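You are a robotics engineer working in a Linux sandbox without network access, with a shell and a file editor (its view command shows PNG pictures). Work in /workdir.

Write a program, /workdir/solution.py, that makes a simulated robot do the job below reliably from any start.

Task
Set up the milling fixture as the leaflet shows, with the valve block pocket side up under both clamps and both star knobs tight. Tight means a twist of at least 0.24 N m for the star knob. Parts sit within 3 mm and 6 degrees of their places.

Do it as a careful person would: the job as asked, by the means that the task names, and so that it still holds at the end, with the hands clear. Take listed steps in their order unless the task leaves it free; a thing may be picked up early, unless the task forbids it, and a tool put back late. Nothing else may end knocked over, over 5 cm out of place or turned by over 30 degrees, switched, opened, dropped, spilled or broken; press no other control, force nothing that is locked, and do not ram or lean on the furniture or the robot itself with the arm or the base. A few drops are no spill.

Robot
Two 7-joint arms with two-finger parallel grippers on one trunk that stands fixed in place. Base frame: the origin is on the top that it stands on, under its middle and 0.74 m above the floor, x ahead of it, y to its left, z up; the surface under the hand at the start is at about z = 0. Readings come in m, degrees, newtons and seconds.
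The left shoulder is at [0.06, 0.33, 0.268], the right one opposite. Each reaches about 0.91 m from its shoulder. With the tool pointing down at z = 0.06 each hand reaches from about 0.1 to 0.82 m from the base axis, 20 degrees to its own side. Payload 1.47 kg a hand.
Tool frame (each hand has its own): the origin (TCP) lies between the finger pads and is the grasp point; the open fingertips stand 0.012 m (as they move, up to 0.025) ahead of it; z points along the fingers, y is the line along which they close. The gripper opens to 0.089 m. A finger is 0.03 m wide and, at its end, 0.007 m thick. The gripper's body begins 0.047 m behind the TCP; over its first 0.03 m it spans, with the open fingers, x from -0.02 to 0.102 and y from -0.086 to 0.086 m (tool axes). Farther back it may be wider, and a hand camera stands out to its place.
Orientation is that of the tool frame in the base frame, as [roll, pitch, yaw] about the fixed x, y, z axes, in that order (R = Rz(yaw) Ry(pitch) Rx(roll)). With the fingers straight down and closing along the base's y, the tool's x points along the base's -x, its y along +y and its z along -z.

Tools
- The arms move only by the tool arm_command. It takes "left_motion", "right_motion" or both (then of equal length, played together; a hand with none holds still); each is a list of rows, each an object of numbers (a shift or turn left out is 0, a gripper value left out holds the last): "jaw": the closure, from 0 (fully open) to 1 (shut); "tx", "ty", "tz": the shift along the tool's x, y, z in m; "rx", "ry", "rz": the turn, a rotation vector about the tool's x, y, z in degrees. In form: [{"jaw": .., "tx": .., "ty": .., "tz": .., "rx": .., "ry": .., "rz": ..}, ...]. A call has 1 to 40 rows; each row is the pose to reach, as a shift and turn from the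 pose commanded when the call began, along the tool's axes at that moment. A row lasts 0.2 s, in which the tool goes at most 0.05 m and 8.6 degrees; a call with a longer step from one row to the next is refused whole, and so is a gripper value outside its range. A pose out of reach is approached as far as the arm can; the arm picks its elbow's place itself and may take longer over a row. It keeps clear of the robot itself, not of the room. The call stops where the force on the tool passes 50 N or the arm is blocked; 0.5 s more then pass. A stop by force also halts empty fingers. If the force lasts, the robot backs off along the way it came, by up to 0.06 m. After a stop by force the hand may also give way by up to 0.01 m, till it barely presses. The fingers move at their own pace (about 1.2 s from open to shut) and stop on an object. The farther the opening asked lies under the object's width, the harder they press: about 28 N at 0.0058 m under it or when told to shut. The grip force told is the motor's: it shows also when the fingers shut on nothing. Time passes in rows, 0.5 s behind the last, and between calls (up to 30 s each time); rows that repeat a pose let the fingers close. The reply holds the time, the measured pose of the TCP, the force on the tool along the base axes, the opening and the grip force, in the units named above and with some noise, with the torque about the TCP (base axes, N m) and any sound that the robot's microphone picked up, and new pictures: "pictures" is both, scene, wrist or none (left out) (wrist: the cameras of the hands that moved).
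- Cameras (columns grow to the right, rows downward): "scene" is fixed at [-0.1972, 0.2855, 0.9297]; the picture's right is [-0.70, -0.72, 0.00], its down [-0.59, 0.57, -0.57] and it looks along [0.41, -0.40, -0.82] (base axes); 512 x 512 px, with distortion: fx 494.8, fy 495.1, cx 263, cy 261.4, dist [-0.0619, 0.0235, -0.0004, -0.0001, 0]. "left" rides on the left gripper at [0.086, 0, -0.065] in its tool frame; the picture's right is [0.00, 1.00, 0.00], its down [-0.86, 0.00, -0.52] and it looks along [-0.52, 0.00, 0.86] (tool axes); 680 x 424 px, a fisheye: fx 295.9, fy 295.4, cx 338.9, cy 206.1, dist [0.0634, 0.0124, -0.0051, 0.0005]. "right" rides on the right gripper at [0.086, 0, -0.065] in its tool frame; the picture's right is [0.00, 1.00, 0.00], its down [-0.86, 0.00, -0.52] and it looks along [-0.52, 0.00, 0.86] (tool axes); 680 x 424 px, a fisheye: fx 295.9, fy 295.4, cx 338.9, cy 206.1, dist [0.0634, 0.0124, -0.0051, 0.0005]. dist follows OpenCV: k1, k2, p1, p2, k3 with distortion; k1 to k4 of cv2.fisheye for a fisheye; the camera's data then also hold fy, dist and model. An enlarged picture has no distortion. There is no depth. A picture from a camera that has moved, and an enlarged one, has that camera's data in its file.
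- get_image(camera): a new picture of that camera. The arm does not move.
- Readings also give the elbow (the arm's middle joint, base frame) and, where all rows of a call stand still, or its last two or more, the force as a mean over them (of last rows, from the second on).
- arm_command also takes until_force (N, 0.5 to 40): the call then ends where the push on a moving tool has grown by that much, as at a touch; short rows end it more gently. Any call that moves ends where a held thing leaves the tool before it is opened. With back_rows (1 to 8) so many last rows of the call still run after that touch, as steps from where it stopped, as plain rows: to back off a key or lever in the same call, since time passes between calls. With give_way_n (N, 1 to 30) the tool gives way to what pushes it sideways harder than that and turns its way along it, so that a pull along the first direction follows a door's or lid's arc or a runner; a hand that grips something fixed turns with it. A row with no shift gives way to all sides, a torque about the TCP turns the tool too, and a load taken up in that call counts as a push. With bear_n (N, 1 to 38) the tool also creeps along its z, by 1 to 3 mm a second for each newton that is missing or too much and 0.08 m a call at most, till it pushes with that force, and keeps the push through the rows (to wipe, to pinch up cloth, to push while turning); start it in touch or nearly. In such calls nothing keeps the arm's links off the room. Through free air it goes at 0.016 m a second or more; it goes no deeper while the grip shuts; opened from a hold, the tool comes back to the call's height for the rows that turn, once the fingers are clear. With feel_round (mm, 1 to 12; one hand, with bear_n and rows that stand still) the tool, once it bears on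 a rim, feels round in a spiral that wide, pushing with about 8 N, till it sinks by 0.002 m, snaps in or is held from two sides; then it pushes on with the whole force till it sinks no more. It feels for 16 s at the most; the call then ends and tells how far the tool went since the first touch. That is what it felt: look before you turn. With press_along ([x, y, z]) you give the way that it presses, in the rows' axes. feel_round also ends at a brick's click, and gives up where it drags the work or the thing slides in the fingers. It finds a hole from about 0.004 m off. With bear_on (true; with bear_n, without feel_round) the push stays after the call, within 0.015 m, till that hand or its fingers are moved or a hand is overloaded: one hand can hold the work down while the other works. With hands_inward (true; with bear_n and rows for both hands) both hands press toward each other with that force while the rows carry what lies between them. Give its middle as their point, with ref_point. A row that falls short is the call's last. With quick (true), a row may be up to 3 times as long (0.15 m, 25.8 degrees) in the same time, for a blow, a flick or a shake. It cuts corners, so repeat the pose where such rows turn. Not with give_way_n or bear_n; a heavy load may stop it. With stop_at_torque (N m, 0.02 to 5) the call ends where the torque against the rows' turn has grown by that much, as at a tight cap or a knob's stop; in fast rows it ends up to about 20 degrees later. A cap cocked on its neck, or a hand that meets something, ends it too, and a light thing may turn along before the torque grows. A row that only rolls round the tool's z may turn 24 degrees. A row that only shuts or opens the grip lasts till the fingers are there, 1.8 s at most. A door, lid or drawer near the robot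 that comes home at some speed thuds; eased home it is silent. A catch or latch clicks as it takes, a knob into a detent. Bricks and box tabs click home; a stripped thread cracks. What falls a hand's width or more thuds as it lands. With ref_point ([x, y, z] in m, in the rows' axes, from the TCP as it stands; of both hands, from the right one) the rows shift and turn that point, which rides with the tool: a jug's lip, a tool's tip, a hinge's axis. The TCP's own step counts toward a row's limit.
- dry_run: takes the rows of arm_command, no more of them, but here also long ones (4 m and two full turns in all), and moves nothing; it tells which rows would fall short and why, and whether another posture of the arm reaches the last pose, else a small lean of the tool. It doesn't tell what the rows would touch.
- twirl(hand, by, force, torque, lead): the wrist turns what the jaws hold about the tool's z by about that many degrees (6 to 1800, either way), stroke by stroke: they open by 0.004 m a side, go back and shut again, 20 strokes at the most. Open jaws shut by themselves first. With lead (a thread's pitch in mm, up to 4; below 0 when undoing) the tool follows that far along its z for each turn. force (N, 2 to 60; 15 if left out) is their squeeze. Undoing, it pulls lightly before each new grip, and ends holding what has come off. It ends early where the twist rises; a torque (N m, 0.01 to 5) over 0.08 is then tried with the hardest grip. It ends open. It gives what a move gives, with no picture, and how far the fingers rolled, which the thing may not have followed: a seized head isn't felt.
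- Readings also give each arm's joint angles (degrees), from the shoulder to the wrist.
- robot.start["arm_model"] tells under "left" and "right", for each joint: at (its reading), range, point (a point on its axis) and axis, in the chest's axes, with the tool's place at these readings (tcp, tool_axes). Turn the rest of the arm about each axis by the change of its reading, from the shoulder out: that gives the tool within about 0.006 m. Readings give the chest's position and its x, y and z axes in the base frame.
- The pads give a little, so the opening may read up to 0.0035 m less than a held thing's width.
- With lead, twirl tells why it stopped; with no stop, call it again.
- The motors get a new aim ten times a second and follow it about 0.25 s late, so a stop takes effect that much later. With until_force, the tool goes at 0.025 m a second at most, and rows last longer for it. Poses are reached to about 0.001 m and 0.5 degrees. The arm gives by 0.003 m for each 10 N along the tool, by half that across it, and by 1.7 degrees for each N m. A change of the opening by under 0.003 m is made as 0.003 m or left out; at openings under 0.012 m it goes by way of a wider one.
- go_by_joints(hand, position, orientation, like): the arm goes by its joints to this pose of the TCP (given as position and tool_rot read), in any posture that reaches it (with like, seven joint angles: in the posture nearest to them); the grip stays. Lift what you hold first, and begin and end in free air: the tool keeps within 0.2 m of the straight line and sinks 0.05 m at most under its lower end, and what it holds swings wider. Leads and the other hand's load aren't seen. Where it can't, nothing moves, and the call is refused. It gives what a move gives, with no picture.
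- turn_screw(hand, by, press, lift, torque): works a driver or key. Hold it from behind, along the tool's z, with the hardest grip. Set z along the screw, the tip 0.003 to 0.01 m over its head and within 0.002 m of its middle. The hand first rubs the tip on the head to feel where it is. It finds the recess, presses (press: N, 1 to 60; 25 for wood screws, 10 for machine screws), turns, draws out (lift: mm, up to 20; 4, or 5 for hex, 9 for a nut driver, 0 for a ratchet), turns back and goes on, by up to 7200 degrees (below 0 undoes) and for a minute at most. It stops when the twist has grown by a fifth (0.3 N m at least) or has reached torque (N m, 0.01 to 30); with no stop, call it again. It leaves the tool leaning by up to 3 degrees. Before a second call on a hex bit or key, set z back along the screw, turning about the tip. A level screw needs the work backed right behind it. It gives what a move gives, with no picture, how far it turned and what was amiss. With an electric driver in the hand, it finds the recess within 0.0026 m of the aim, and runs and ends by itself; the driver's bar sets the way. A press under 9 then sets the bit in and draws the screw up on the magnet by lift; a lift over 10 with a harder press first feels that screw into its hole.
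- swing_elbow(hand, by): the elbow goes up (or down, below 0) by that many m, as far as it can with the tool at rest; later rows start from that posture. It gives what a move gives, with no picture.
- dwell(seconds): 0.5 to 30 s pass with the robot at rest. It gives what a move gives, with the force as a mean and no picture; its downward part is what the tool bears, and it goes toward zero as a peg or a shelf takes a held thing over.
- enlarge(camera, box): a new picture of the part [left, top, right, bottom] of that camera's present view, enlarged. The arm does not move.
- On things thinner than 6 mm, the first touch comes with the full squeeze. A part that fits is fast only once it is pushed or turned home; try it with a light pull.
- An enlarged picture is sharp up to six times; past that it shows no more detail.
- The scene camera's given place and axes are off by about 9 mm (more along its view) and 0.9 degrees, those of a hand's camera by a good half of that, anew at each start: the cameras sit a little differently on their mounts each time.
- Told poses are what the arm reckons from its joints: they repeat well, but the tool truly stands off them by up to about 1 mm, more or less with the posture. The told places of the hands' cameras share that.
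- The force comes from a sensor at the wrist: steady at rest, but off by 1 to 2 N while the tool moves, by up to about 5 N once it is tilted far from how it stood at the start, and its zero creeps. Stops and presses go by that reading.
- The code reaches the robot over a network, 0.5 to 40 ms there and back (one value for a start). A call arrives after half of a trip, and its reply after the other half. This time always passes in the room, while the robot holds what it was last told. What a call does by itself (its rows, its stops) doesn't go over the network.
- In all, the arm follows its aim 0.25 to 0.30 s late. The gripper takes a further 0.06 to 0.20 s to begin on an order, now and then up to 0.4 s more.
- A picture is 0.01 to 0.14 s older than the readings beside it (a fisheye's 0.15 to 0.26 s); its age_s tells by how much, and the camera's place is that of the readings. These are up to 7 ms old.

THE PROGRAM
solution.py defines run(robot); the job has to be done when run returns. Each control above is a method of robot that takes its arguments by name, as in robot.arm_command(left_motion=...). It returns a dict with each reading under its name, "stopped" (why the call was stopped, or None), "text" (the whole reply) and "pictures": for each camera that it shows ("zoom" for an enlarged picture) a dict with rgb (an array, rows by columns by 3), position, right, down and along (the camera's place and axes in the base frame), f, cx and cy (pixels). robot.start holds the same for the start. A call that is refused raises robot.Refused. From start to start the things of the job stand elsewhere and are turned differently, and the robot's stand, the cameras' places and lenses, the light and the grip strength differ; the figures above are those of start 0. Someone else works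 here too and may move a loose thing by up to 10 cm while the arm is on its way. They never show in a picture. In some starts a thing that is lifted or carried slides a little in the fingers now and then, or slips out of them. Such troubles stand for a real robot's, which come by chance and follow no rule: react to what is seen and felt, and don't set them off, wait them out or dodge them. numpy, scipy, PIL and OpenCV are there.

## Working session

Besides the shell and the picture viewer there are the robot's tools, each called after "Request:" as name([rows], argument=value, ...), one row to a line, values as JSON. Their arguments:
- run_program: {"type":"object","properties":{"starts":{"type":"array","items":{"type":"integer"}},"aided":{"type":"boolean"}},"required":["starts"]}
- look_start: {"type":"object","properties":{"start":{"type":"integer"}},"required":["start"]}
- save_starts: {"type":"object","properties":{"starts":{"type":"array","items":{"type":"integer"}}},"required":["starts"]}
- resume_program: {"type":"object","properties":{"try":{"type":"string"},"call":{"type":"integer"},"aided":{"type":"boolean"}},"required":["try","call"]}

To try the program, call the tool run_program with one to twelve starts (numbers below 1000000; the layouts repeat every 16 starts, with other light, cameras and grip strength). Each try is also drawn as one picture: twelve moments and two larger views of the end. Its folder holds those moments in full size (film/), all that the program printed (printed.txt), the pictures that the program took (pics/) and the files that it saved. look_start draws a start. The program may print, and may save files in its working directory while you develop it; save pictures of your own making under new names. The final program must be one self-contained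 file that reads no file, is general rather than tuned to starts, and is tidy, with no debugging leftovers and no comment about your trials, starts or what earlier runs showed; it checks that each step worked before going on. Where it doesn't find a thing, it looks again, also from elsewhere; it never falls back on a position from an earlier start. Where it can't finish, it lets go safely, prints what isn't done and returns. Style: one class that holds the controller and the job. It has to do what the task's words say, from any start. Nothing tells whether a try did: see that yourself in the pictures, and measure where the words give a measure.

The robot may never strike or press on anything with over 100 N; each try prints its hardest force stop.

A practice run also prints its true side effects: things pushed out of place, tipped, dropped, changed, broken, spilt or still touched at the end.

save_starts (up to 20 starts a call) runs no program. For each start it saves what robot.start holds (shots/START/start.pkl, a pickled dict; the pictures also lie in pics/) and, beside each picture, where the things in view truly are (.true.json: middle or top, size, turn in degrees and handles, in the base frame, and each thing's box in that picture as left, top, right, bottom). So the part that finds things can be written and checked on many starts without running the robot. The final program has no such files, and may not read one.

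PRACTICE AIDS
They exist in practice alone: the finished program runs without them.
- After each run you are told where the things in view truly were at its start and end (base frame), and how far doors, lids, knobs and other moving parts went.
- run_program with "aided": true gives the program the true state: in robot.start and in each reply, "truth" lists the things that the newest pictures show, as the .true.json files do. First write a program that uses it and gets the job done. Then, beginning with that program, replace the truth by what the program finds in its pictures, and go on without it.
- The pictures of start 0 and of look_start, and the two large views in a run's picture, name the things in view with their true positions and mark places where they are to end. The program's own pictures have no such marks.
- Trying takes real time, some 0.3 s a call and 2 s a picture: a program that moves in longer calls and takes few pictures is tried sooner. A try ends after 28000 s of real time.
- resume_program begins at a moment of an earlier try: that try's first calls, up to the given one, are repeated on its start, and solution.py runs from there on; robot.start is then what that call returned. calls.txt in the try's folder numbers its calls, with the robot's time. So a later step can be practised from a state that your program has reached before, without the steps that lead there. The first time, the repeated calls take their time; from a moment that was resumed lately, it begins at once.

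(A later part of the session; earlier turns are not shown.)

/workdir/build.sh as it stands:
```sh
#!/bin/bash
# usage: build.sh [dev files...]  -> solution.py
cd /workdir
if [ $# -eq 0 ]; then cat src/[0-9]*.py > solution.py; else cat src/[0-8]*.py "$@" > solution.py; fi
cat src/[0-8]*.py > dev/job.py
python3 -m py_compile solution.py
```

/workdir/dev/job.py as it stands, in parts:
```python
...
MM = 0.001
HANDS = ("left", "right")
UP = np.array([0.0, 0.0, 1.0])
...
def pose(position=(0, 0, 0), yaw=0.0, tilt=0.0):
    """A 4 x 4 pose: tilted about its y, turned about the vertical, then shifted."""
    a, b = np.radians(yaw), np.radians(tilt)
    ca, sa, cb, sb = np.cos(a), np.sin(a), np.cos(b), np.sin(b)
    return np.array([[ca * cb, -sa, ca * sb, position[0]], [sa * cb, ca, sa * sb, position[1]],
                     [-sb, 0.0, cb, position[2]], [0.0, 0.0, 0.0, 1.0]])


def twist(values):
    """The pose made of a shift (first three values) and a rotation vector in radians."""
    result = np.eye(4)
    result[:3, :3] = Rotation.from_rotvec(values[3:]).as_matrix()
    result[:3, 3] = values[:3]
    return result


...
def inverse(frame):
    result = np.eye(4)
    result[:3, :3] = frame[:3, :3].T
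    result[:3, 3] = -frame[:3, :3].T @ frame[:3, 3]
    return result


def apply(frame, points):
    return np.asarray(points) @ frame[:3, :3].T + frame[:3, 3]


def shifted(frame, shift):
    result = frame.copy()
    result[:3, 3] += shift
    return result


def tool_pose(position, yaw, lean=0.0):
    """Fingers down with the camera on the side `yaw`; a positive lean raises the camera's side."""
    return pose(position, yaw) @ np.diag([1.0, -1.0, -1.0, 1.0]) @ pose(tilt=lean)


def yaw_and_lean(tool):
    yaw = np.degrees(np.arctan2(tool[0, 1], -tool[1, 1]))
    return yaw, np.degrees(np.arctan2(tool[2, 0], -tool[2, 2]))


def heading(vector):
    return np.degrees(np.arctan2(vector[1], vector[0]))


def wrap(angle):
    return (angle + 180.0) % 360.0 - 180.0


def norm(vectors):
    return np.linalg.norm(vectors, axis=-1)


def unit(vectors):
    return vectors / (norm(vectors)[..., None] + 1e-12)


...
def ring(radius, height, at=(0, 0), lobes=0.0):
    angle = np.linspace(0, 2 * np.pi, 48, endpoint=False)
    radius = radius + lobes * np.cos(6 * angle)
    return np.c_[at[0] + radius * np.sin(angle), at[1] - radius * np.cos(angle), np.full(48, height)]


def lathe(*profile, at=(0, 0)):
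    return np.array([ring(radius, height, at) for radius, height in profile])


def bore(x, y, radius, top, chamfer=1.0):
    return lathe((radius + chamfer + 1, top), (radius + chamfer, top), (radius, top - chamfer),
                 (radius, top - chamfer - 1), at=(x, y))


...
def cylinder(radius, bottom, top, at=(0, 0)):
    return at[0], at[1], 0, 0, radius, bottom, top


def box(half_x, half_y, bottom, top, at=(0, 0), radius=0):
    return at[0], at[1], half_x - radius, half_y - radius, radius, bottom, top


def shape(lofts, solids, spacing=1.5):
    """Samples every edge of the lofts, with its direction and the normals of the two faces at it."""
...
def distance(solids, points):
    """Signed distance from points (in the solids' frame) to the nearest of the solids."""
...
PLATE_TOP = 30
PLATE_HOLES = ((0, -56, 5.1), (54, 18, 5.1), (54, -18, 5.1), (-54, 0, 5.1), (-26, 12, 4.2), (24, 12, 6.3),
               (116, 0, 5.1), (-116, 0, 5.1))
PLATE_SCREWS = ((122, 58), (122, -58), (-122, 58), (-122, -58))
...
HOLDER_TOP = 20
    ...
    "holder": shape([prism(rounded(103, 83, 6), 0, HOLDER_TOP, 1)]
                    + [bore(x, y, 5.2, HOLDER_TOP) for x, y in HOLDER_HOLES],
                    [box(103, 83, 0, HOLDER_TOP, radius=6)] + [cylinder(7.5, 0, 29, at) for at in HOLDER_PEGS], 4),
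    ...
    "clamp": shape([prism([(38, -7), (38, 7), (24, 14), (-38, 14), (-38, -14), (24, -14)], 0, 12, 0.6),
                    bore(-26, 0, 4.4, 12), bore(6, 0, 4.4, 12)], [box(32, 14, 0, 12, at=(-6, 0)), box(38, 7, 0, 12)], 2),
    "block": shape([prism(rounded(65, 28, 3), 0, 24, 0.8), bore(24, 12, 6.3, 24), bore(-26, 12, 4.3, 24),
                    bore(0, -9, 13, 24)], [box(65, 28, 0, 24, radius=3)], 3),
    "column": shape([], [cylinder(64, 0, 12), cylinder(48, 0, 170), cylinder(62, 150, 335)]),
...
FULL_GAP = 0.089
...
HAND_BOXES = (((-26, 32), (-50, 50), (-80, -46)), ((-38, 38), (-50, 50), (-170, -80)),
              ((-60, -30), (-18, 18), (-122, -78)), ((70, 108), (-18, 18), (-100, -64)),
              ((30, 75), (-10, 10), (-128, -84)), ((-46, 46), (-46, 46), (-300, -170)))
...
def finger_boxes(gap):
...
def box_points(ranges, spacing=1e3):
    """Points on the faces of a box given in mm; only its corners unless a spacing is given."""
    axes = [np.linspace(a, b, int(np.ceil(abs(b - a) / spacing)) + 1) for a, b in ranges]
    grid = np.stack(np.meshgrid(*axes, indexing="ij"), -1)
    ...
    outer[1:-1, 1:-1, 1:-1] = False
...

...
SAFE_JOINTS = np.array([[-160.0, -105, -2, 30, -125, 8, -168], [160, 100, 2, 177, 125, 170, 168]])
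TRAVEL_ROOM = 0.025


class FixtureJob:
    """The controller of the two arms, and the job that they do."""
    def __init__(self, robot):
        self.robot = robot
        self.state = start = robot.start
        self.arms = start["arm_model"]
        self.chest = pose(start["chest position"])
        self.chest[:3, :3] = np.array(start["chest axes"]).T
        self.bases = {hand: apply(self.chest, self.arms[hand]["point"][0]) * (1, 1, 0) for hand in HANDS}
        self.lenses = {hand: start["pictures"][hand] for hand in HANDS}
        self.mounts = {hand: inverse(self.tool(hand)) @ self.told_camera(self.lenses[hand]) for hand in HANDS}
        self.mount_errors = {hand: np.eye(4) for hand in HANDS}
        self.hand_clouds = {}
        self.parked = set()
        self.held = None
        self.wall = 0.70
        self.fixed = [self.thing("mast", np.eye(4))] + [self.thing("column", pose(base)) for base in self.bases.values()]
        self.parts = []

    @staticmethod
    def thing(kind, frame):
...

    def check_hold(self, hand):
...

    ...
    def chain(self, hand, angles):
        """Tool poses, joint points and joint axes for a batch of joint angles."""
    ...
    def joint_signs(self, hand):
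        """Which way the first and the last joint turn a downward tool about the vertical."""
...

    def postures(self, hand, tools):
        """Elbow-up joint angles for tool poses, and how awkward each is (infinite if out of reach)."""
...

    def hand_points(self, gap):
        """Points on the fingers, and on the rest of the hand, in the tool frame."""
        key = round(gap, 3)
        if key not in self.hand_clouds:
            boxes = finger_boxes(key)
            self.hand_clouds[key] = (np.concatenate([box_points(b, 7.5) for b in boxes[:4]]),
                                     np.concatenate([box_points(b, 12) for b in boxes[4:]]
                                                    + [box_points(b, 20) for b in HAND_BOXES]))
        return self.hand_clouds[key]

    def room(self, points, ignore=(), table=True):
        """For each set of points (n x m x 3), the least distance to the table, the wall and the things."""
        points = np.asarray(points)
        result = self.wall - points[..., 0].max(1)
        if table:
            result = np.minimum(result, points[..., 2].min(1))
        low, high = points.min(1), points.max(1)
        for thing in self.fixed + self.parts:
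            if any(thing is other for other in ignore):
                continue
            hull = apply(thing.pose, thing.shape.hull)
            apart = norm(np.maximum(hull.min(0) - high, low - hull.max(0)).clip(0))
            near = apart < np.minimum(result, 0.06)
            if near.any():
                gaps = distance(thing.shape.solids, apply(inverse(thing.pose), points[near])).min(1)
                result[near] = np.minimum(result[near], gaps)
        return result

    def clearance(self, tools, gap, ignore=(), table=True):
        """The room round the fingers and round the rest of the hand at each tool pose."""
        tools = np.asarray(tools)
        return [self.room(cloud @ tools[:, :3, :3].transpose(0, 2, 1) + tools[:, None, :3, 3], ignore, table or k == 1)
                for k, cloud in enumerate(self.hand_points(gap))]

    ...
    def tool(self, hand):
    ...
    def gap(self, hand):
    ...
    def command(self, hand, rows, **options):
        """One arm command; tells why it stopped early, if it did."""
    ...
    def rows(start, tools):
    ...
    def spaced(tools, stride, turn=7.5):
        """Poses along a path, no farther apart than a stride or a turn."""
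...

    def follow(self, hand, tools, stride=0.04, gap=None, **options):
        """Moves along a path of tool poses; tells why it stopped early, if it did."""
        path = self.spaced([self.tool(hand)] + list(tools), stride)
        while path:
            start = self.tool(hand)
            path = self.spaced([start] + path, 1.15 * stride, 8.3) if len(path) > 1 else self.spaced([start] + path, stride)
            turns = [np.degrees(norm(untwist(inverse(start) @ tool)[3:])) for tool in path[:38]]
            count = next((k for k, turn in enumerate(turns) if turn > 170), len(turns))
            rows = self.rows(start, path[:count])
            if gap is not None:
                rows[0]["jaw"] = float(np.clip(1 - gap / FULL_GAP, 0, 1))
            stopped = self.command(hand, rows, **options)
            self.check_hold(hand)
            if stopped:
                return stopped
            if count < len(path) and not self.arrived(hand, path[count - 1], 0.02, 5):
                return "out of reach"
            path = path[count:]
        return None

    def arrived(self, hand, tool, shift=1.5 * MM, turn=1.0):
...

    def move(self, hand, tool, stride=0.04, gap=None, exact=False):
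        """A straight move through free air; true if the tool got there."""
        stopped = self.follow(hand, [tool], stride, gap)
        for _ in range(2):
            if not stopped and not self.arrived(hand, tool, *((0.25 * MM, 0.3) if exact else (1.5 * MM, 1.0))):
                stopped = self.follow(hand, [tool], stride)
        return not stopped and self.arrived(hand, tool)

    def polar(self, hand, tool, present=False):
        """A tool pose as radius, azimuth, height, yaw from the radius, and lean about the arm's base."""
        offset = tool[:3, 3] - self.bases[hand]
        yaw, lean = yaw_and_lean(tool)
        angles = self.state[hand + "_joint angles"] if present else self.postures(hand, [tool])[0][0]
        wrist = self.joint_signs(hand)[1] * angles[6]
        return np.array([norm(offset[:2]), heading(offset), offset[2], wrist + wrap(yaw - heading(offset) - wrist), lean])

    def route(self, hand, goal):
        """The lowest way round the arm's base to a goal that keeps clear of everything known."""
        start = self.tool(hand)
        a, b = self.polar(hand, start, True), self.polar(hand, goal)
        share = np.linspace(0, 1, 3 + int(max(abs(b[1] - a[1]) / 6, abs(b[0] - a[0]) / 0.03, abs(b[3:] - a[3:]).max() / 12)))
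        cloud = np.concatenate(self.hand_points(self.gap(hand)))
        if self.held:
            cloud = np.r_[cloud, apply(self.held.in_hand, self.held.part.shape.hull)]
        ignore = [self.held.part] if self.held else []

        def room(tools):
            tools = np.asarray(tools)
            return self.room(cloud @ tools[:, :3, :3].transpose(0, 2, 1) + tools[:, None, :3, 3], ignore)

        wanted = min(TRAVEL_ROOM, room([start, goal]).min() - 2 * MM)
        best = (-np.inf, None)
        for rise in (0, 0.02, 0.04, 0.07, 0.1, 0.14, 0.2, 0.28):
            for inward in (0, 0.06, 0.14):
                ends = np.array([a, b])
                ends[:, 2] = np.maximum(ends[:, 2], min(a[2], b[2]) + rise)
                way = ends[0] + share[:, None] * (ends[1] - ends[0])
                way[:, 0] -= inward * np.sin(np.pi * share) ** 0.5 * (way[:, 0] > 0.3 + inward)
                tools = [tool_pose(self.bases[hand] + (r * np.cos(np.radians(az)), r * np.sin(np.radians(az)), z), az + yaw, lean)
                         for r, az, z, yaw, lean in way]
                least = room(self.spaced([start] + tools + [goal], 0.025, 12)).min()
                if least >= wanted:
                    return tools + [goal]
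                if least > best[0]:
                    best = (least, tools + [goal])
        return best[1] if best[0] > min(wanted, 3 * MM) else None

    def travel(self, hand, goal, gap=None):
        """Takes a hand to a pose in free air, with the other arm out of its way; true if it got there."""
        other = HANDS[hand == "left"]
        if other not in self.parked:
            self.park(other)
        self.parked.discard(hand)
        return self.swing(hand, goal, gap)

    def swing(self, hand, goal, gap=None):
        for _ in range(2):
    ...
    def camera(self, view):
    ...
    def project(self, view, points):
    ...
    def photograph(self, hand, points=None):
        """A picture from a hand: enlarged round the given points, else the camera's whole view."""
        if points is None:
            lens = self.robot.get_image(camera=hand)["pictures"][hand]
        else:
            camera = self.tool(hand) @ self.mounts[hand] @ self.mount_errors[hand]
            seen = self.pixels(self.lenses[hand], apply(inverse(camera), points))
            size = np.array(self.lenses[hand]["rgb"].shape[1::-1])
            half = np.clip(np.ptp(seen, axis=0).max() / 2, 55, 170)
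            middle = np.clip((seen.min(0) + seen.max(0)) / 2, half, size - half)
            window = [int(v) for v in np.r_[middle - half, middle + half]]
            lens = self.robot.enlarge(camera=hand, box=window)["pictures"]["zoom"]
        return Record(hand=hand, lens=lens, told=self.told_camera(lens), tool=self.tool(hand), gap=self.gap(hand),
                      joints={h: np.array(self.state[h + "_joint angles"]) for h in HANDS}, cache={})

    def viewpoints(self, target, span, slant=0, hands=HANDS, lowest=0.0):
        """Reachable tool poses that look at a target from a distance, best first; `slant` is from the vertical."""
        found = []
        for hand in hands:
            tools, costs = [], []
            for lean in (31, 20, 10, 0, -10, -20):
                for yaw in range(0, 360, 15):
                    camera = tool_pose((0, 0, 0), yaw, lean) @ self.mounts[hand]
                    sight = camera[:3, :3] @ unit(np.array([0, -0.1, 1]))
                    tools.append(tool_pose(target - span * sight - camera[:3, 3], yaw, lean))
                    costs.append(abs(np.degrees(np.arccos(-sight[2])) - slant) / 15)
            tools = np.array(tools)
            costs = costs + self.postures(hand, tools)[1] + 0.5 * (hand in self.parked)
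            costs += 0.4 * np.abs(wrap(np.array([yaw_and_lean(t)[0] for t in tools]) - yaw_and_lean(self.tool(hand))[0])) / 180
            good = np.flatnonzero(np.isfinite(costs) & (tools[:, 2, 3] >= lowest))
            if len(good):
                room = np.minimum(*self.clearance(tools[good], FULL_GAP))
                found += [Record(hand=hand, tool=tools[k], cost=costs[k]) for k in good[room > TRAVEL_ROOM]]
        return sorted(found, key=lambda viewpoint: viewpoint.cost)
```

View /workdir/tmp/b.png

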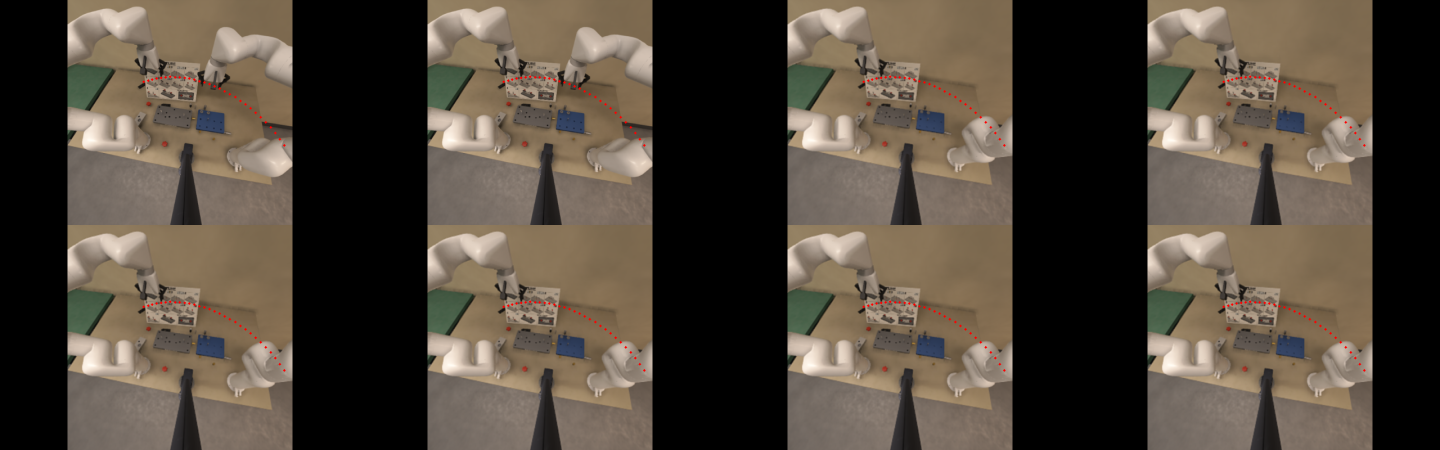

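```bash
cd /workdir; python3 - <<'E'
import re
s=open('src/20_motion.py').read()
a=s.index('    def polar('); 
s=s[:a]+'''    def route(self, hand, goal):
        """The lowest clear way to a goal: out to a first pose, by the joints to a second, and in."""
        start, angles = self.tool(hand), np.array(self.state[hand + "_joint angles"])
        cloud = np.concatenate(self.hand_points(self.gap(hand)))
        if self.held:
            cloud = np.r_[cloud, apply(self.held.in_hand, self.held.part.shape.hull)]

        def room(tools):
            tools = np.asarray(tools)
            return self.room(hand, cloud @ tools[:, :3, :3].transpose(0, 2, 1) + tools[:, None, :3, 3]).min()

        def drawn_back(tool, height, inward):
            radial = (tool[:3, 3] - self.bases[hand]) * (1, 1, 0)
            return shifted(tool, UP * max(0, height - tool[2, 3]) - unit(radial) * np.clip(norm(radial) - 0.35, 0, inward))

        ends = [(drawn_back(start, height, inward), drawn_back(goal, height, inward))
                for height in min(start[2, 3], goal[2, 3]) + np.array([0, 0.015, 0.03, 0.05, 0.08, 0.12, 0.17, 0.23, 0.3])
                for inward in (0, 0.07, 0.16)]
        targets, costs = self.postures(hand, [tool for pair in ends for tool in pair])
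        wanted = min(TRAVEL_ROOM, room([start, goal]) - 2 * MM)
        best = (min(wanted, 3 * MM), None)
        for k, (first, second) in enumerate(ends):
            target = targets[2 * k + 1]
            if np.isinf(costs[2 * k + 1]) or (np.isinf(costs[2 * k]) and not np.allclose(first, start)):
                continue
            share = np.linspace(0, 1, 3 + int(np.abs(target - angles).max() / 4))[:, None]
            way = self.chain(hand, angles + share * (target - angles))[0]
            way[:, :3, 3] += (1 - share) * (first[:3, 3] - way[0, :3, 3]) + share * (second[:3, 3] - way[-1, :3, 3])
            least = room(self.spaced([start] + list(way) + [goal], 0.02, 10))
            if least > best[0]:
                best = (least, Record(first=first, way=list(way[1:-1]) + [second], angles=target))
            if least >= wanted:
                break
        return best[1]

    def by_joints(self, hand, tool, angles):
        turn = Rotation.from_matrix(tool[:3, :3]).as_euler("xyz", degrees=True)
        try:
            self.state = self.robot.go_by_joints(hand=hand, position=tool[:3, 3].tolist(), orientation=turn.tolist(),
                                                 like=angles.tolist())
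        except self.robot.Refused:
            return False
        self.check_hold(hand)
        return True

    def swing(self, hand, goal):
        """Takes a hand to a pose in free air; true if it got there."""
        stride = 0.025 if self.held else 0.04
        for _ in range(4):
            route = self.route(hand, goal)
            if route is None:
                return False
            change = np.abs(route.angles - self.state[hand + "_joint angles"])
            if change[[0, 2]].max() < 22:
                self.follow(hand, [route.first] + route.way + [goal], stride)
            elif not self.arrived(hand, route.first, 0.008, 3):
                if not self.move(hand, route.first, stride):
                    return False
                continue
            elif not self.by_joints(hand, route.way[-1], route.angles):
                self.follow(hand, route.way, stride)
                self.by_joints(hand, self.tool(hand), self.postures(hand, [self.tool(hand)])[0][0])
            if self.arrived(hand, route.way[-1], 0.01, 3) and not self.arrived(hand, goal):
                self.follow(hand, [goal], stride)
            if self.arrived(hand, goal, 3 * MM, 2):
                return True
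            if self.arrived(hand, route.first, 0.01, 3):
                break
        return False

    def travel(self, hand, goal):
        """Like swing, with the other arm parked first."""
        other = HANDS[hand == "left"]
        if other not in self.parked:
            self.park(other)
        self.parked.discard(hand)
        return self.swing(hand, goal)

    def park(self, hand):
        azimuth = PARK_AZIMUTH * np.sign(self.bases[hand][1])
        wrist = self.joint_signs(hand)[1] * self.state[hand + "_joint angles"][6]
        for radius, height in ((0.36, 0.34), (0.48, 0.38)):
            place = self.bases[hand] + apply(pose(yaw=azimuth), (radius, 0, height))
            goal = tool_pose(place, azimuth + np.clip(wrist, -110, 110))
            if radius > 0.4 or abs(heading(self.tool(hand)[:3, 3] - self.bases[hand]) - azimuth) > 150:
                self.swing(hand, goal)
        self.parked.add(hand)

'''
s=s.replace("def room(self, points, ignore=(), table=True):","def room(self, hand, points, ignore=(), table=True):")
s=s.replace("""        for thing in self.fixed + self.parts:
            if any(thing is other for other in ignore):
""","""        for thing in self.things() + [self.parked_arms[HANDS[hand == "left"]]]:
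            if any(thing is other for other in ignore):
""")
s=s.replace("def clearance(self, tools, gap,","def clearance(self, hand, tools, gap,").replace("[self.room(cloud @","[self.room(hand, cloud @")
s=s.replace("""    def hand_points(self, gap):""","""    def things(self):
        \"\"\"Everything known to stand about, without what a hand holds.\"\"\"
        held = self.held.part if self.held else None
        return [thing for thing in self.fixed + [self.plate, self.holder, self.leaflet] + self.parts
                if thing is not None and thing is not held]

    def hand_points(self, gap):""")
s=s.replace("stride=0.04, gap=None, **options","stride=0.04, **options").replace("""            if gap is not None:
                rows[0]["jaw"] = float(np.clip(1 - gap / FULL_GAP, 0, 1))
""","").replace("stride=0.04, gap=None, exact","stride=0.04, exact").replace("[tool], stride, gap)","[tool], stride)")
s=s.replace("""            rows = self.rows(start, path[:count])
            stopped = self.command(hand, rows, **options)""","""            stopped = self.command(hand, self.rows(start, path[:count]), **options)""")
open('src/20_motion.py','w').write(s)
s=open('src/30_camera.py').read()
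s=s.replace("self.clearance(tools[good], FULL_GAP)","self.clearance(hand, tools[good], FULL_GAP)")
s=s.replace("joints={h: np.array(self.state[h + \"_joint angles\"]) for h in HANDS}, cache={})","held=self.held and Record(**vars(self.held)), cache={})")
open('src/30_camera.py','w').write(s)
s=open('src/10_init.py').read()
s=s.replace("TRAVEL_ROOM = 0.025","TRAVEL_ROOM = 0.025\nPARK_AZIMUTH = 80").replace("        self.parts = []\n","""        self.parked_arms = {hand: self.thing("parked arm", pose(base, PARK_AZIMUTH * np.sign(base[1])))
                            for hand, base in self.bases.items()}
        self.plate = self.holder = self.leaflet = None
        self.parts = []
""")
open('src/10_init.py','w').write(s)
s=open('src/00_head.py').read()
s=s.replace('''    "mast":''','''    "parked arm": shape([], [cylinder(110, 160, 370), box(330, 100, 340, 720, at=(250, 0), radius=60)]),
    "mast":''')
s=s.replace('''def bore(x, y, radius, top, chamfer=1.0):
    return lathe((radius + chamfer + 1, top), (radius + chamfer, top), (radius, top - chamfer),
                 (radius, top - chamfer - 1), at=(x, y))''','''def bore(x, y, radius, top):
    """The mouth of a hole, out to the edge of its chamfer."""
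    return lathe((radius + 1, top), (radius, top), (radius - 1, top - 1), at=(x, y))''')
s=s.replace("(0, -56, 5.1), (54, 18, 5.1), (54, -18, 5.1), (-54, 0, 5.1), (-26, 12, 4.2), (24, 12, 6.3),\n               (116, 0, 5.1), (-116, 0, 5.1))","(0, -56, 6), (54, 18, 6), (54, -18, 6), (-54, 0, 6), (-26, 12, 5.2), (24, 12, 7.3),\n               (116, 0, 6), (-116, 0, 6))")
s=s.replace("bore(x, y, 5.2, HOLDER_TOP)","bore(x, y, 6.2, HOLDER_TOP)").replace("bore(-26, 0, 4.4, 12), bore(6, 0, 4.4, 12)","bore(-26, 0, 5.3, 12), bore(6, 0, 5.3, 12)").replace("bore(24, 12, 6.3, 24), bore(-26, 12, 4.3, 24),\n                    bore(0, -9, 13, 24)","bore(24, 12, 7.3, 24), bore(-26, 12, 5.3, 24),\n                    bore(0, -9, 14, 24)")
open('src/00_head.py','w').write(s)
E
cat > src/35_edges.py <<'E'
    # ---------------------------------------------------------------------------------- edge fitting

    @staticmethod
    def colours(view):
        """The picture as log brightness and two log colour ratios."""
        if "colours" not in view.cache:
            red, green, blue = cv2.split(np.log(view.lens["rgb"].astype(np.float32) + 16))
            view.cache["colours"] = cv2.merge([(red + green + blue) / 3, red - blue, 2 * green - red - blue])
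        return view.cache["colours"]

    def edge_map(self, view, level):
        """Edge strength, and edge direction as a doubled-angle vector, at a pyramid level."""
        if level not in view.cache:
            image = self.colours(view) * np.float32([1, 0.7, 0.4])
            for _ in range(level):
                image = cv2.pyrDown(image)
            image = cv2.GaussianBlur(image, (0, 0), 1.1 if level == 0 else 0.7)
            gx, gy = (cv2.Sobel(image, cv2.CV_32F, k, 1 - k, scale=1 / 8) for k in (1, 0))
            xx, xy, yy = (gx * gx).sum(2), (gx * gy).sum(2), (gy * gy).sum(2)
            floor = max(2.5 * np.sqrt(np.percentile((xx + yy)[::3, ::3], 40)), 0.008 * 1.4 ** level)
            view.cache[level] = Record(strength=np.sqrt(xx + yy) / floor,
                                       direction=cv2.merge([xx - yy, 2 * xy]) / (xx + yy + floor ** 2)[..., None],
                                       tensor=cv2.merge([xx, xy, yy]) / floor ** 2)
        return view.cache[level]

    @staticmethod
    def sample(image, pixels):
        """Bilinear values of an image at pixels (n x m x 2); zero outside it."""
        pixels = np.clip(pixels, -9, 9999).astype(np.float32)
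        return np.concatenate([cv2.remap(image, pixels[k:k + 30000], None, cv2.INTER_LINEAR)
                               for k in range(0, len(pixels), 30000)])

    def paint(self, view, mask, frame, clouds, value=1):
        """Fills the outlines of convex point clouds, given in a frame, into a mask of the picture."""
        to_camera = inverse(self.camera(view)) @ frame
        for cloud in clouds:
            points = apply(to_camera, cloud)
            points = points[points[:, 2] > 0.004]
            if len(points) > 2:
                outline = cv2.convexHull(np.clip(self.pixels(view.lens, points), -2e4, 2e4).astype(np.int32))
                cv2.fillConvexPoly(mask, outline, value)
        return mask

    def blank(self, view):
        return np.zeros(view.lens["rgb"].shape[:2], np.uint8)

    def unobstructed(self, view):
        """Where the picture shows the room rather than the hand or what it holds."""
        if "open" not in view.cache:
            mask = self.paint(view, self.blank(view), view.tool, [box_points(b, 10) for b in finger_boxes(view.gap) + [HAND_BOXES[0]]])
            if view.held:
                self.paint(view, mask, view.tool @ view.held.in_hand, view.held.part.shape.corners)
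            mask[view.lens["rgb"].max(2) == 0] = 1
            spread = view.lens["f"] * (0.02 if view.hand in self.calibrated else 0.07)
            view.cache["open"] = (cv2.distanceTransform(1 - mask, cv2.DIST_L2, 3) > spread).astype(np.float32)
        return view.cache["open"]

    def outline(self, view, thing, frame, others=(), limit=400):
        """The edge points of a thing that a view should show, in the thing's frame, with their weights."""
        model = thing.shape
        eye = apply(inverse(frame), self.camera(view)[:3, 3])
        sight = unit(eye - model.points)
        one, other = (model.one * sight).sum(1), (model.other * sight).sum(1)
        rim = (one > 0) != (other > 0)
        chosen = np.flatnonzero(rim | (model.sharp & (one > 0.1) & (other > 0.1)))
        weights = (model.length * np.where(rim, 1, 0.5) * norm(np.cross(model.tangents, sight)))[chosen]
        if len(chosen) > limit:
            marks = np.cumsum(weights)
            chosen = chosen[np.searchsorted(marks, (np.arange(limit) + 0.5) * marks[-1] / limit)]
            weights = np.full(limit, marks[-1] / limit)
        rays = model.points[chosen, None] + sight[chosen, None] * RAY_STEPS[:, None]
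        seen = distance(model.solids, rays).min(1) > -0.8 * MM
        for blocker in others:
            if blocker is not thing and norm(blocker.pose[:3, 3] - frame[:3, 3]) < 2 * (blocker.shape.reach + model.reach) + 0.05:
                seen &= distance(blocker.shape.solids, apply(inverse(blocker.pose) @ frame, rays)).min(1) > -0.5 * MM
        return Record(points=model.points[chosen[seen]], tangents=model.tangents[chosen[seen]], weights=weights[seen])

    def drawn(self, view, outline, frames):
        """Pixels of an outline at several poses, with the edge normals there."""
        frames = inverse(self.camera(view)) @ np.asarray(frames)
        turn = frames[:, :3, :3].transpose(0, 2, 1)
        points = outline.points @ turn + frames[:, None, :3, 3]
        pixels = self.pixels(view.lens, points)
        along = unit(self.pixels(view.lens, points + 0.3 * MM * outline.tangents @ turn) - pixels)
        return pixels, along[..., ::-1] * (1, -1)

    def agreement(self, view, pixels, normals, level):
        """How well the picture's edges lie along model edges, point by point, from -1 to 1."""
        found = self.sample(self.edge_map(view, level).direction, pixels / 2 ** level)
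        x, y = normals[..., 0], normals[..., 1]
        return found[..., 0] * (x * x - y * y) + found[..., 1] * 2 * x * y

    def openness(self, view, thing, pixels):
        if view.held and thing is view.held.part:
            return self.sample(np.ones_like(self.unobstructed(view)), pixels)
        return self.sample(self.unobstructed(view), pixels)

    def scale(self, view, point):
        """Pixels per metre at a point."""
        return view.lens["f"] / norm(self.camera(view)[:3, 3] - point)

    def match(self, view, thing, frame, others=()):
        """The mean edge agreement of a thing at a pose, the share of it in view, and its length in view (mm)."""
        outline = self.outline(view, thing, frame, others)
        if len(outline.points) < 5:
            return Record(score=0.0, share=0.0, length=0.0)
        pixels, normals = self.drawn(view, outline, [frame])
        weights = outline.weights * self.openness(view, thing, pixels)[0]
        level = int(self.scale(view, frame[:3, 3]) > 5000)
        shifts = np.array([-1, 0, 1])[:, None, None] * 2 ** level
        score = self.agreement(view, pixels + shifts * normals, normals, level).max(0)
        return Record(score=score @ weights / (weights.sum() + 1e-9), share=weights.sum() / outline.weights.sum(),
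                      length=weights.sum())

    def sweep(self, view, thing, frames, axes, span, others=(), step=None):
        """Slides each pose along two axes (base frame) over a span; gives the best place and score of each."""
        scale = self.scale(view, frames[0][:3, 3])
        step = step or max(span / 14, 1.2 / scale)
        level = int(np.clip(np.log2(step * scale / 1.1), 0, 4))
        ticks = np.arange(-int(span / step), int(span / step) + 1) * step
        grid = np.stack(np.meshgrid(ticks, ticks), -1).reshape(-1, 2)
        found = []
        for frame in frames:
            outline = self.outline(view, thing, frame, others, 110)
            if len(outline.points) < 5:
                continue
            pixels, normals = self.drawn(view, outline, [frame] + [shifted(frame, axis * MM) for axis in axes])
            spots = pixels[0] + np.tensordot(grid / MM, pixels[1:] - pixels[0], 1)
            weights = outline.weights * self.openness(view, thing, spots)
            scores = (self.agreement(view, spots, normals[0], level) * weights).sum(1)
            scores /= np.maximum(weights.sum(1), 0.7 * outline.weights.sum())
            found.append((scores.max(), shifted(frame, grid[scores.argmax()] @ np.asarray(axes))))
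        return sorted(found, key=lambda entry: -entry[0])

    def edge_hits(self, view, thing, frame, others, reach):
        """For the visible edge points of a thing, the nearest clear edge of the picture within `reach` pixels."""
        outline = self.outline(view, thing, frame, others)
        if len(outline.points) == 0:
            return Record(points=np.zeros((0, 3)), normals=np.zeros((0, 2)), pixels=np.zeros((0, 2)), weights=np.zeros(0))
        pixels, normals = (values[0] for values in self.drawn(view, outline, [frame]))
        level = int(np.clip(np.log2(reach / 3), 0, 3))
        ticks = np.linspace(-reach, reach, 25)
        tensor = self.sample(self.edge_map(view, level).tensor, (pixels[:, None] + ticks[:, None] * normals[:, None]) / 2 ** level)
        x, y = normals[:, :1], normals[:, 1:]
        across = np.sqrt(np.maximum(tensor[..., 0] * x * x + 2 * tensor[..., 1] * x * y + tensor[..., 2] * y * y, 0))
        clean = across ** 2 / (tensor[..., 0] + tensor[..., 2] + 1)
        peak = (across[:, 1:-1] >= across[:, :-2]) & (across[:, 1:-1] > across[:, 2:])
        merit = peak * (clean ** 2 * across ** 0.3 * np.exp(-(ticks / reach) ** 2))[:, 1:-1]
        row, best = np.arange(len(pixels)), merit.argmax(1) + 1
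        before, at, after = (across[row, best + k] for k in (-1, 0, 1))
        offset = ticks[best] + (ticks[1] - ticks[0]) * np.clip(0.5 * (before - after) / (before - 2 * at + after - 1e-9), -1, 1)
        weights = outline.weights / outline.weights.mean() * peak[row, best - 1] * clean[row, best] ** 2
        return Record(points=outline.points, normals=normals, pixels=pixels + offset[:, None] * normals,
                      weights=weights * self.openness(view, thing, pixels[None])[0])

    def settle(self, views, thing, poses, spread, others=(), reach=2 * MM):
        """Fits parameters, held near zero by their spreads, so that a thing's edges meet those of the pictures.

        `poses(values)` gives the thing's pose as each of the views should show it.
        """
        spread = np.array(spread, float)
        values = np.zeros(len(spread))
        for stage in (1, 0.6, 0.35, 0.2, 0.0, 0.0):
            frames = poses(values)
            reaches = [max(stage * reach * self.scale(view, frame[:3, 3]), 2.0) for view, frame in zip(views, frames)]
            hits = [self.edge_hits(view, thing, frame, others, r) for view, frame, r in zip(views, frames, reaches)]
            weights = np.concatenate([hit.weights for hit in hits])

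            def misses(trial):
                return np.concatenate([((self.project(view, apply(frame, hit.points)) - hit.pixels) * hit.normals).sum(1) / (0.3 * r)
                                       for view, frame, hit, r in zip(views, poses(trial), hits, reaches)])

            miss = misses(values)
            slope = np.stack([(misses(values + 0.01 * step) - miss) / 0.01 for step in np.diag(spread)], 1)
            change = np.zeros(len(spread))
            for _ in range(6):
                trust = EDGE_TRUST * weights / (1 + (miss + slope @ change) ** 2) ** 2
                change = -np.linalg.solve(slope.T * trust @ slope + np.eye(len(spread)), slope.T * trust @ miss + values / spread)
            values = values + change * spread
        return values

    def refine(self, views, thing, frame, spread, others=(), reach=2 * MM):
        """The pose that fits best; the spreads are for shifts along and turns about the base axes."""
        spread = np.maximum(np.array(spread, float), 1e-4) * np.r_[[MM] * 3, [np.radians(1)] * 3]
        middle = pose(apply(frame, thing.shape.middle))

        def moved(values):
            return middle @ twist(values) @ inverse(middle) @ frame

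        return moved(self.settle(views, thing, lambda values: [moved(values)] * len(views), spread, others, reach))

E
python3 - <<'E'
s=open('/workdir/src/10_init.py').read()
s=s.replace("PARK_AZIMUTH = 80","PARK_AZIMUTH = 80\nRAY_STEPS = np.array([2, 4, 6.5, 9, 12, 16, 20, 25, 30, 36, 43, 51, 60, 70]) * MM\nEDGE_TRUST = 0.2\nLEAFLET_SLOPE = 63")
s=s.replace("        self.hand_clouds = {}\n","        self.calibrated = set()\n        self.hand_clouds = {}\n")
open('/workdir/src/10_init.py','w').write(s)
E
cat > src/40_furniture.py <<'E'
    # ---------------------------------------------------------------------- plate, holder and leaflet

    def plan_view(self, view, height, step=1.5 * MM):
        """The bench as seen on a level plane: its colours, where they are valid, and the pixels' places."""
        x, y = np.meshgrid(np.arange(0.0, 0.62, step), np.arange(-0.85, 0.85, step))
        places = np.stack([x, y, np.full_like(x, height)], -1)
        pixels = self.project(view, places)
        return self.sample(self.colours(view), pixels), self.sample(self.unobstructed(view), pixels) > 0.99, places

    def spot_plate(self, view):
        """The plate's pose from the pattern of its dark holes and screws, or None."""
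        colours, valid, places = self.plan_view(view, PLATE_TOP * MM)
        light = cv2.GaussianBlur(colours[..., 0], (0, 0), 1.5)
        dark = cv2.morphologyEx(light, cv2.MORPH_BLACKHAT, np.ones((13, 13), np.uint8))
        dark *= cv2.erode(valid.astype(np.uint8), np.ones((11, 11), np.uint8))
        peaks = (dark == cv2.dilate(dark, np.ones((11, 11), np.uint8))) & (dark > 0.3) & (places[..., 0] < 0.45)
        spots = (places[peaks][:, :2] @ (1, 1j))[np.argsort(-dark[peaks])[:120]]
        pattern = np.array([hole[:2] for hole in PLATE_HOLES] + list(PLATE_SCREWS)) @ (MM, 1j * MM)
        best = (8.0, None)
        for a, b in zip(*np.nonzero(np.triu(np.abs(pattern[:, None] - pattern)) > 0.11)):
            ratio = (spots - spots[:, None]) / (pattern[b] - pattern[a])
            first, second = np.nonzero(np.abs(np.abs(ratio) - 1) < 0.04)
            if len(first):
                laid = spots[first, None] + ratio[first, second, None] * (pattern - pattern[a])
                scores = (1 - (np.abs(laid[..., None] - spots).min(2) / 0.006) ** 2).clip(0).sum(1)
                if scores.max() > best[0]:
                    k = scores.argmax()
                    origin = spots[first[k]] - ratio[first[k], second[k]] * pattern[a]
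                    best = (scores[k], pose((origin.real, origin.imag, 0), np.degrees(np.angle(ratio[first[k], second[k]]))))
        return best[1]

    def spot_holder(self, view):
        """The holder's pose from its blue top, or None unless all of it is in view."""
        colours, valid, places = self.plan_view(view, HOLDER_TOP * MM)
        blue = (colours[..., 1] < np.median(colours[valid][:, 1]) - 0.65) & valid
        count, labels, stats, _ = cv2.connectedComponentsWithStats(blue.astype(np.uint8))
        if count < 2:
            return None
        top = places[labels == 1 + stats[1:, cv2.CC_STAT_AREA].argmax()]
        (x, y), sides, yaw = cv2.minAreaRect(top[:, :2].astype(np.float32) * 1000)
        if norm(np.sort(sides) - (170, 210)) > 22:
            return None
        holder = self.thing("holder", None)
        starts = [pose((x * MM, y * MM, 0), yaw + 90 * (sides[1] > sides[0]) + half) for half in (0, 180)]
        frames = [self.refine([view], holder, self.sweep(view, holder, [start], np.eye(3)[:2], 0.014)[0][1],
                              (8, 8, 4, 0, 0, 3), reach=5 * MM) for start in starts]
        return max(frames, key=lambda frame: self.match(view, holder, frame).score)

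    def spot_leaflet(self, views):
        """The pose of the leaflet's sheet, which leans back behind the plate, and how well it matches."""
        leaflet = self.thing("leaflet", None)
        behind = self.plate.pose[:3, 3] * (1, 1, 0)
        frames = np.array([pose(behind + (x, y, 0), yaw, -LEAFLET_SLOPE) for x in np.arange(0.10, 0.33, 0.008)
                           for y in np.arange(-0.24, 0.24, 0.008) for yaw in np.arange(-16, 17, 2.0)])
        scores = np.zeros(len(frames))
        for view in views:
            outline = self.outline(view, leaflet, frames[len(frames) // 2], limit=60)
            pixels, normals = self.drawn(view, outline, frames)
            scores += (self.agreement(view, pixels, normals, 1) * self.openness(view, leaflet, pixels)).mean(1)
        found = []
        for k in np.argsort(-scores)[:6]:
            frame = self.refine(views, leaflet, frames[k], (10, 10, 3, 0, 1, 3), reach=0.008)
            matches = [self.match(view, leaflet, frame) for view in views]
            found.append((sum(m.score * m.share for m in matches) / max(sum(m.share for m in matches), 0.8), frame))
        return max(found, key=lambda entry: entry[0])

    def calibrate(self, hand, views):
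        """Finds how a hand's camera truly sits, and with it the plate, from views of the plate."""
        plate = self.plate
        seen = []
        for view in views:
            frame = self.sweep(view, plate, [plate.pose], np.eye(3)[:2], 0.022)[0][1]
            frame = self.refine([view], plate, frame, (6, 6, 8, 1, 1, 2), reach=6 * MM)
            if self.match(view, plate, frame).score > 0.45:
                seen.append((view, inverse(self.camera(view)) @ frame))
        if len(seen) < 3:
            return False
        marks = np.array([(x, y, PLATE_TOP) for x, y in PLATE_SCREWS]) * MM
        spread = np.array([6 * MM, 6 * MM, 8 * MM, 0.012, 0.012, 0.012, 0.02, 0.02, 0.5 * MM, 0.002, 0.002, 0.05])
        flat = pose(plate.pose[:3, 3] * (1, 1, 0), heading(plate.pose[:3, 0]))

        def misses(values):
            truth = apply(flat @ twist(values[6:]), marks)
            return np.concatenate([(apply(view.told @ twist(values[:6]) @ frame, marks) - truth).ravel() / (0.6 * MM)
                                   for view, frame in seen] + [values / spread])

        fit = least_squares(misses, np.zeros(12), x_scale=spread, loss="soft_l1")
        self.mount_errors[hand] = twist(fit.x[:6])
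        plate.pose = flat @ twist(fit.x[6:])
        self.calibrated.add(hand)
        return True

E
cat > dev/e5.py <<'E'

import pickle,time
def run(robot):
    J=FixtureJob(robot); V=[]
    def rep(h,goal,ok):
        q=np.array(J.state[h+'_joint angles']); c=J.postures(h,[goal])
        open('moves.txt','a').write(f"{h} {ok} t={J.state['clock']} {goal[:3,3].round(3)} {np.round(yaw_and_lean(goal))} q {q.round()} ik {c[0][0].round()} {c[1].round(1)} {J.state['stopped']}\n")
        if not ok: print('FAIL',h,goal[:3,3].round(3),np.round(yaw_and_lean(goal)),q,J.state['stopped'])
    def look(vps,pts,tag):
        for vp in vps[:3]:
            ok=J.travel(vp.hand,vp.tool); rep(vp.hand,vp.tool,ok)
            if ok:
                V.append(J.photograph(vp.hand,pts)); V[-1].tag=tag; return vp
        print('no view',tag)
    for h in HANDS:
        if J.tool(h)[2,3]<0.33: J.move(h,shifted(J.tool(h),UP*(0.33-J.tool(h)[2,3])))
    mid=(J.tool('left')[1,3]+J.tool('right')[1,3])/2+0.1
    for h in HANDS:
        s=np.sign(J.bases[h][1]); y=np.clip(mid+0.1*s,-0.3,0.3)
        goal=tool_pose((0.33,y,0.42),-180*s+s*0,20)
        vps=J.viewpoints(np.array([0.33,y,0]),0.55,0,[h],0.33)
        look(vps,None,'over')
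        f=J.spot_plate(V[-1]); print('plate',None if f is None else (f[:3,3].round(3),heading(f[:3,0]).round(1)))
        if f is not None and J.plate is None: J.plate=J.thing('plate',f)
        if J.plate is None: continue
        P=J.plate.pose[:3,3]+UP*0.03; used=[]
        for span,slant in ((0.40,0),(0.40,25),(0.33,15),(0.33,25)):
            vps=J.viewpoints(P,span,slant,[h],0.24)
            vps=[v for v in vps if v.tool[2,3]>0.31 or v.tool[0,3]<0.33]
            vps.sort(key=lambda v:v.cost+sum(2*np.exp(-(wrap(yaw_and_lean(v.tool)[0]-u)/60)**2) for u in used))
            vp=look(vps,apply(J.plate.pose,J.plate.shape.hull),'cal')
            if vp: used.append(yaw_and_lean(vp.tool)[0])
        y0=J.plate.pose[1,3]
        T=[(x,y0+y) for k,y in enumerate(np.arange(-0.44,0.45,0.22)[::-1]) for x in ((0.19,0.43) if k%2 else (0.43,0.19))]
        for x,y in T:
            if y*s<0: continue
            X=np.array([x,y,0])
            look(J.viewpoints(X,0.44,0,[h],lowest=0.31),X+ring(0.175,0),'tile'); V[-1].target=X
    for v in V: v.cache={}
    pickle.dump((V,{k:v for k,v in robot.start.items()}),open('survey.pkl','wb'))
E
./build.sh dev/e5.py; python3 - <<'E'
import sys,pickle,time; sys.path.insert(0,'dev')
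from job import *
for s in (0,7,3):
    V,st=pickle.load(open(f'runs/008_start{s}/survey.pkl','rb')); J=FixtureJob(Record(start=st))
    for v in V:
        if v.target is None:
            v.held=None; t=time.time(); f=J.spot_plate(v); g=J.spot_holder(v)
            print(s,*[None if f is None else (f[:3,3].round(3).tolist(),heading(f[:3,0]).round(1)) for f in (f,g)],round(time.time()-t,2))
            if f is not None: J.plate=J.thing('plate',f)
    t=time.time(); sc,f=J.spot_leaflet([v for v in V if v.target is None][:2]); print('leaflet',sc,f[:3,3],heading(f[:3,0]),np.degrees(np.arcsin(f[2,0])),time.time()-t)
E
```

```text
0 None None 0.22
0 None None 0.18
0 None None 0.16Traceback (most recent call last):
  File "<stdin>", line 10, in <module>
  File "/workdir/dev/job.py", line 835, in spot_leaflet
    behind = self.plate.pose[:3, 3] * (1, 1, 0)
             ^^^^^^^^^^^^^^^
AttributeError: 'NoneType' object has no attribute 'pose'
```

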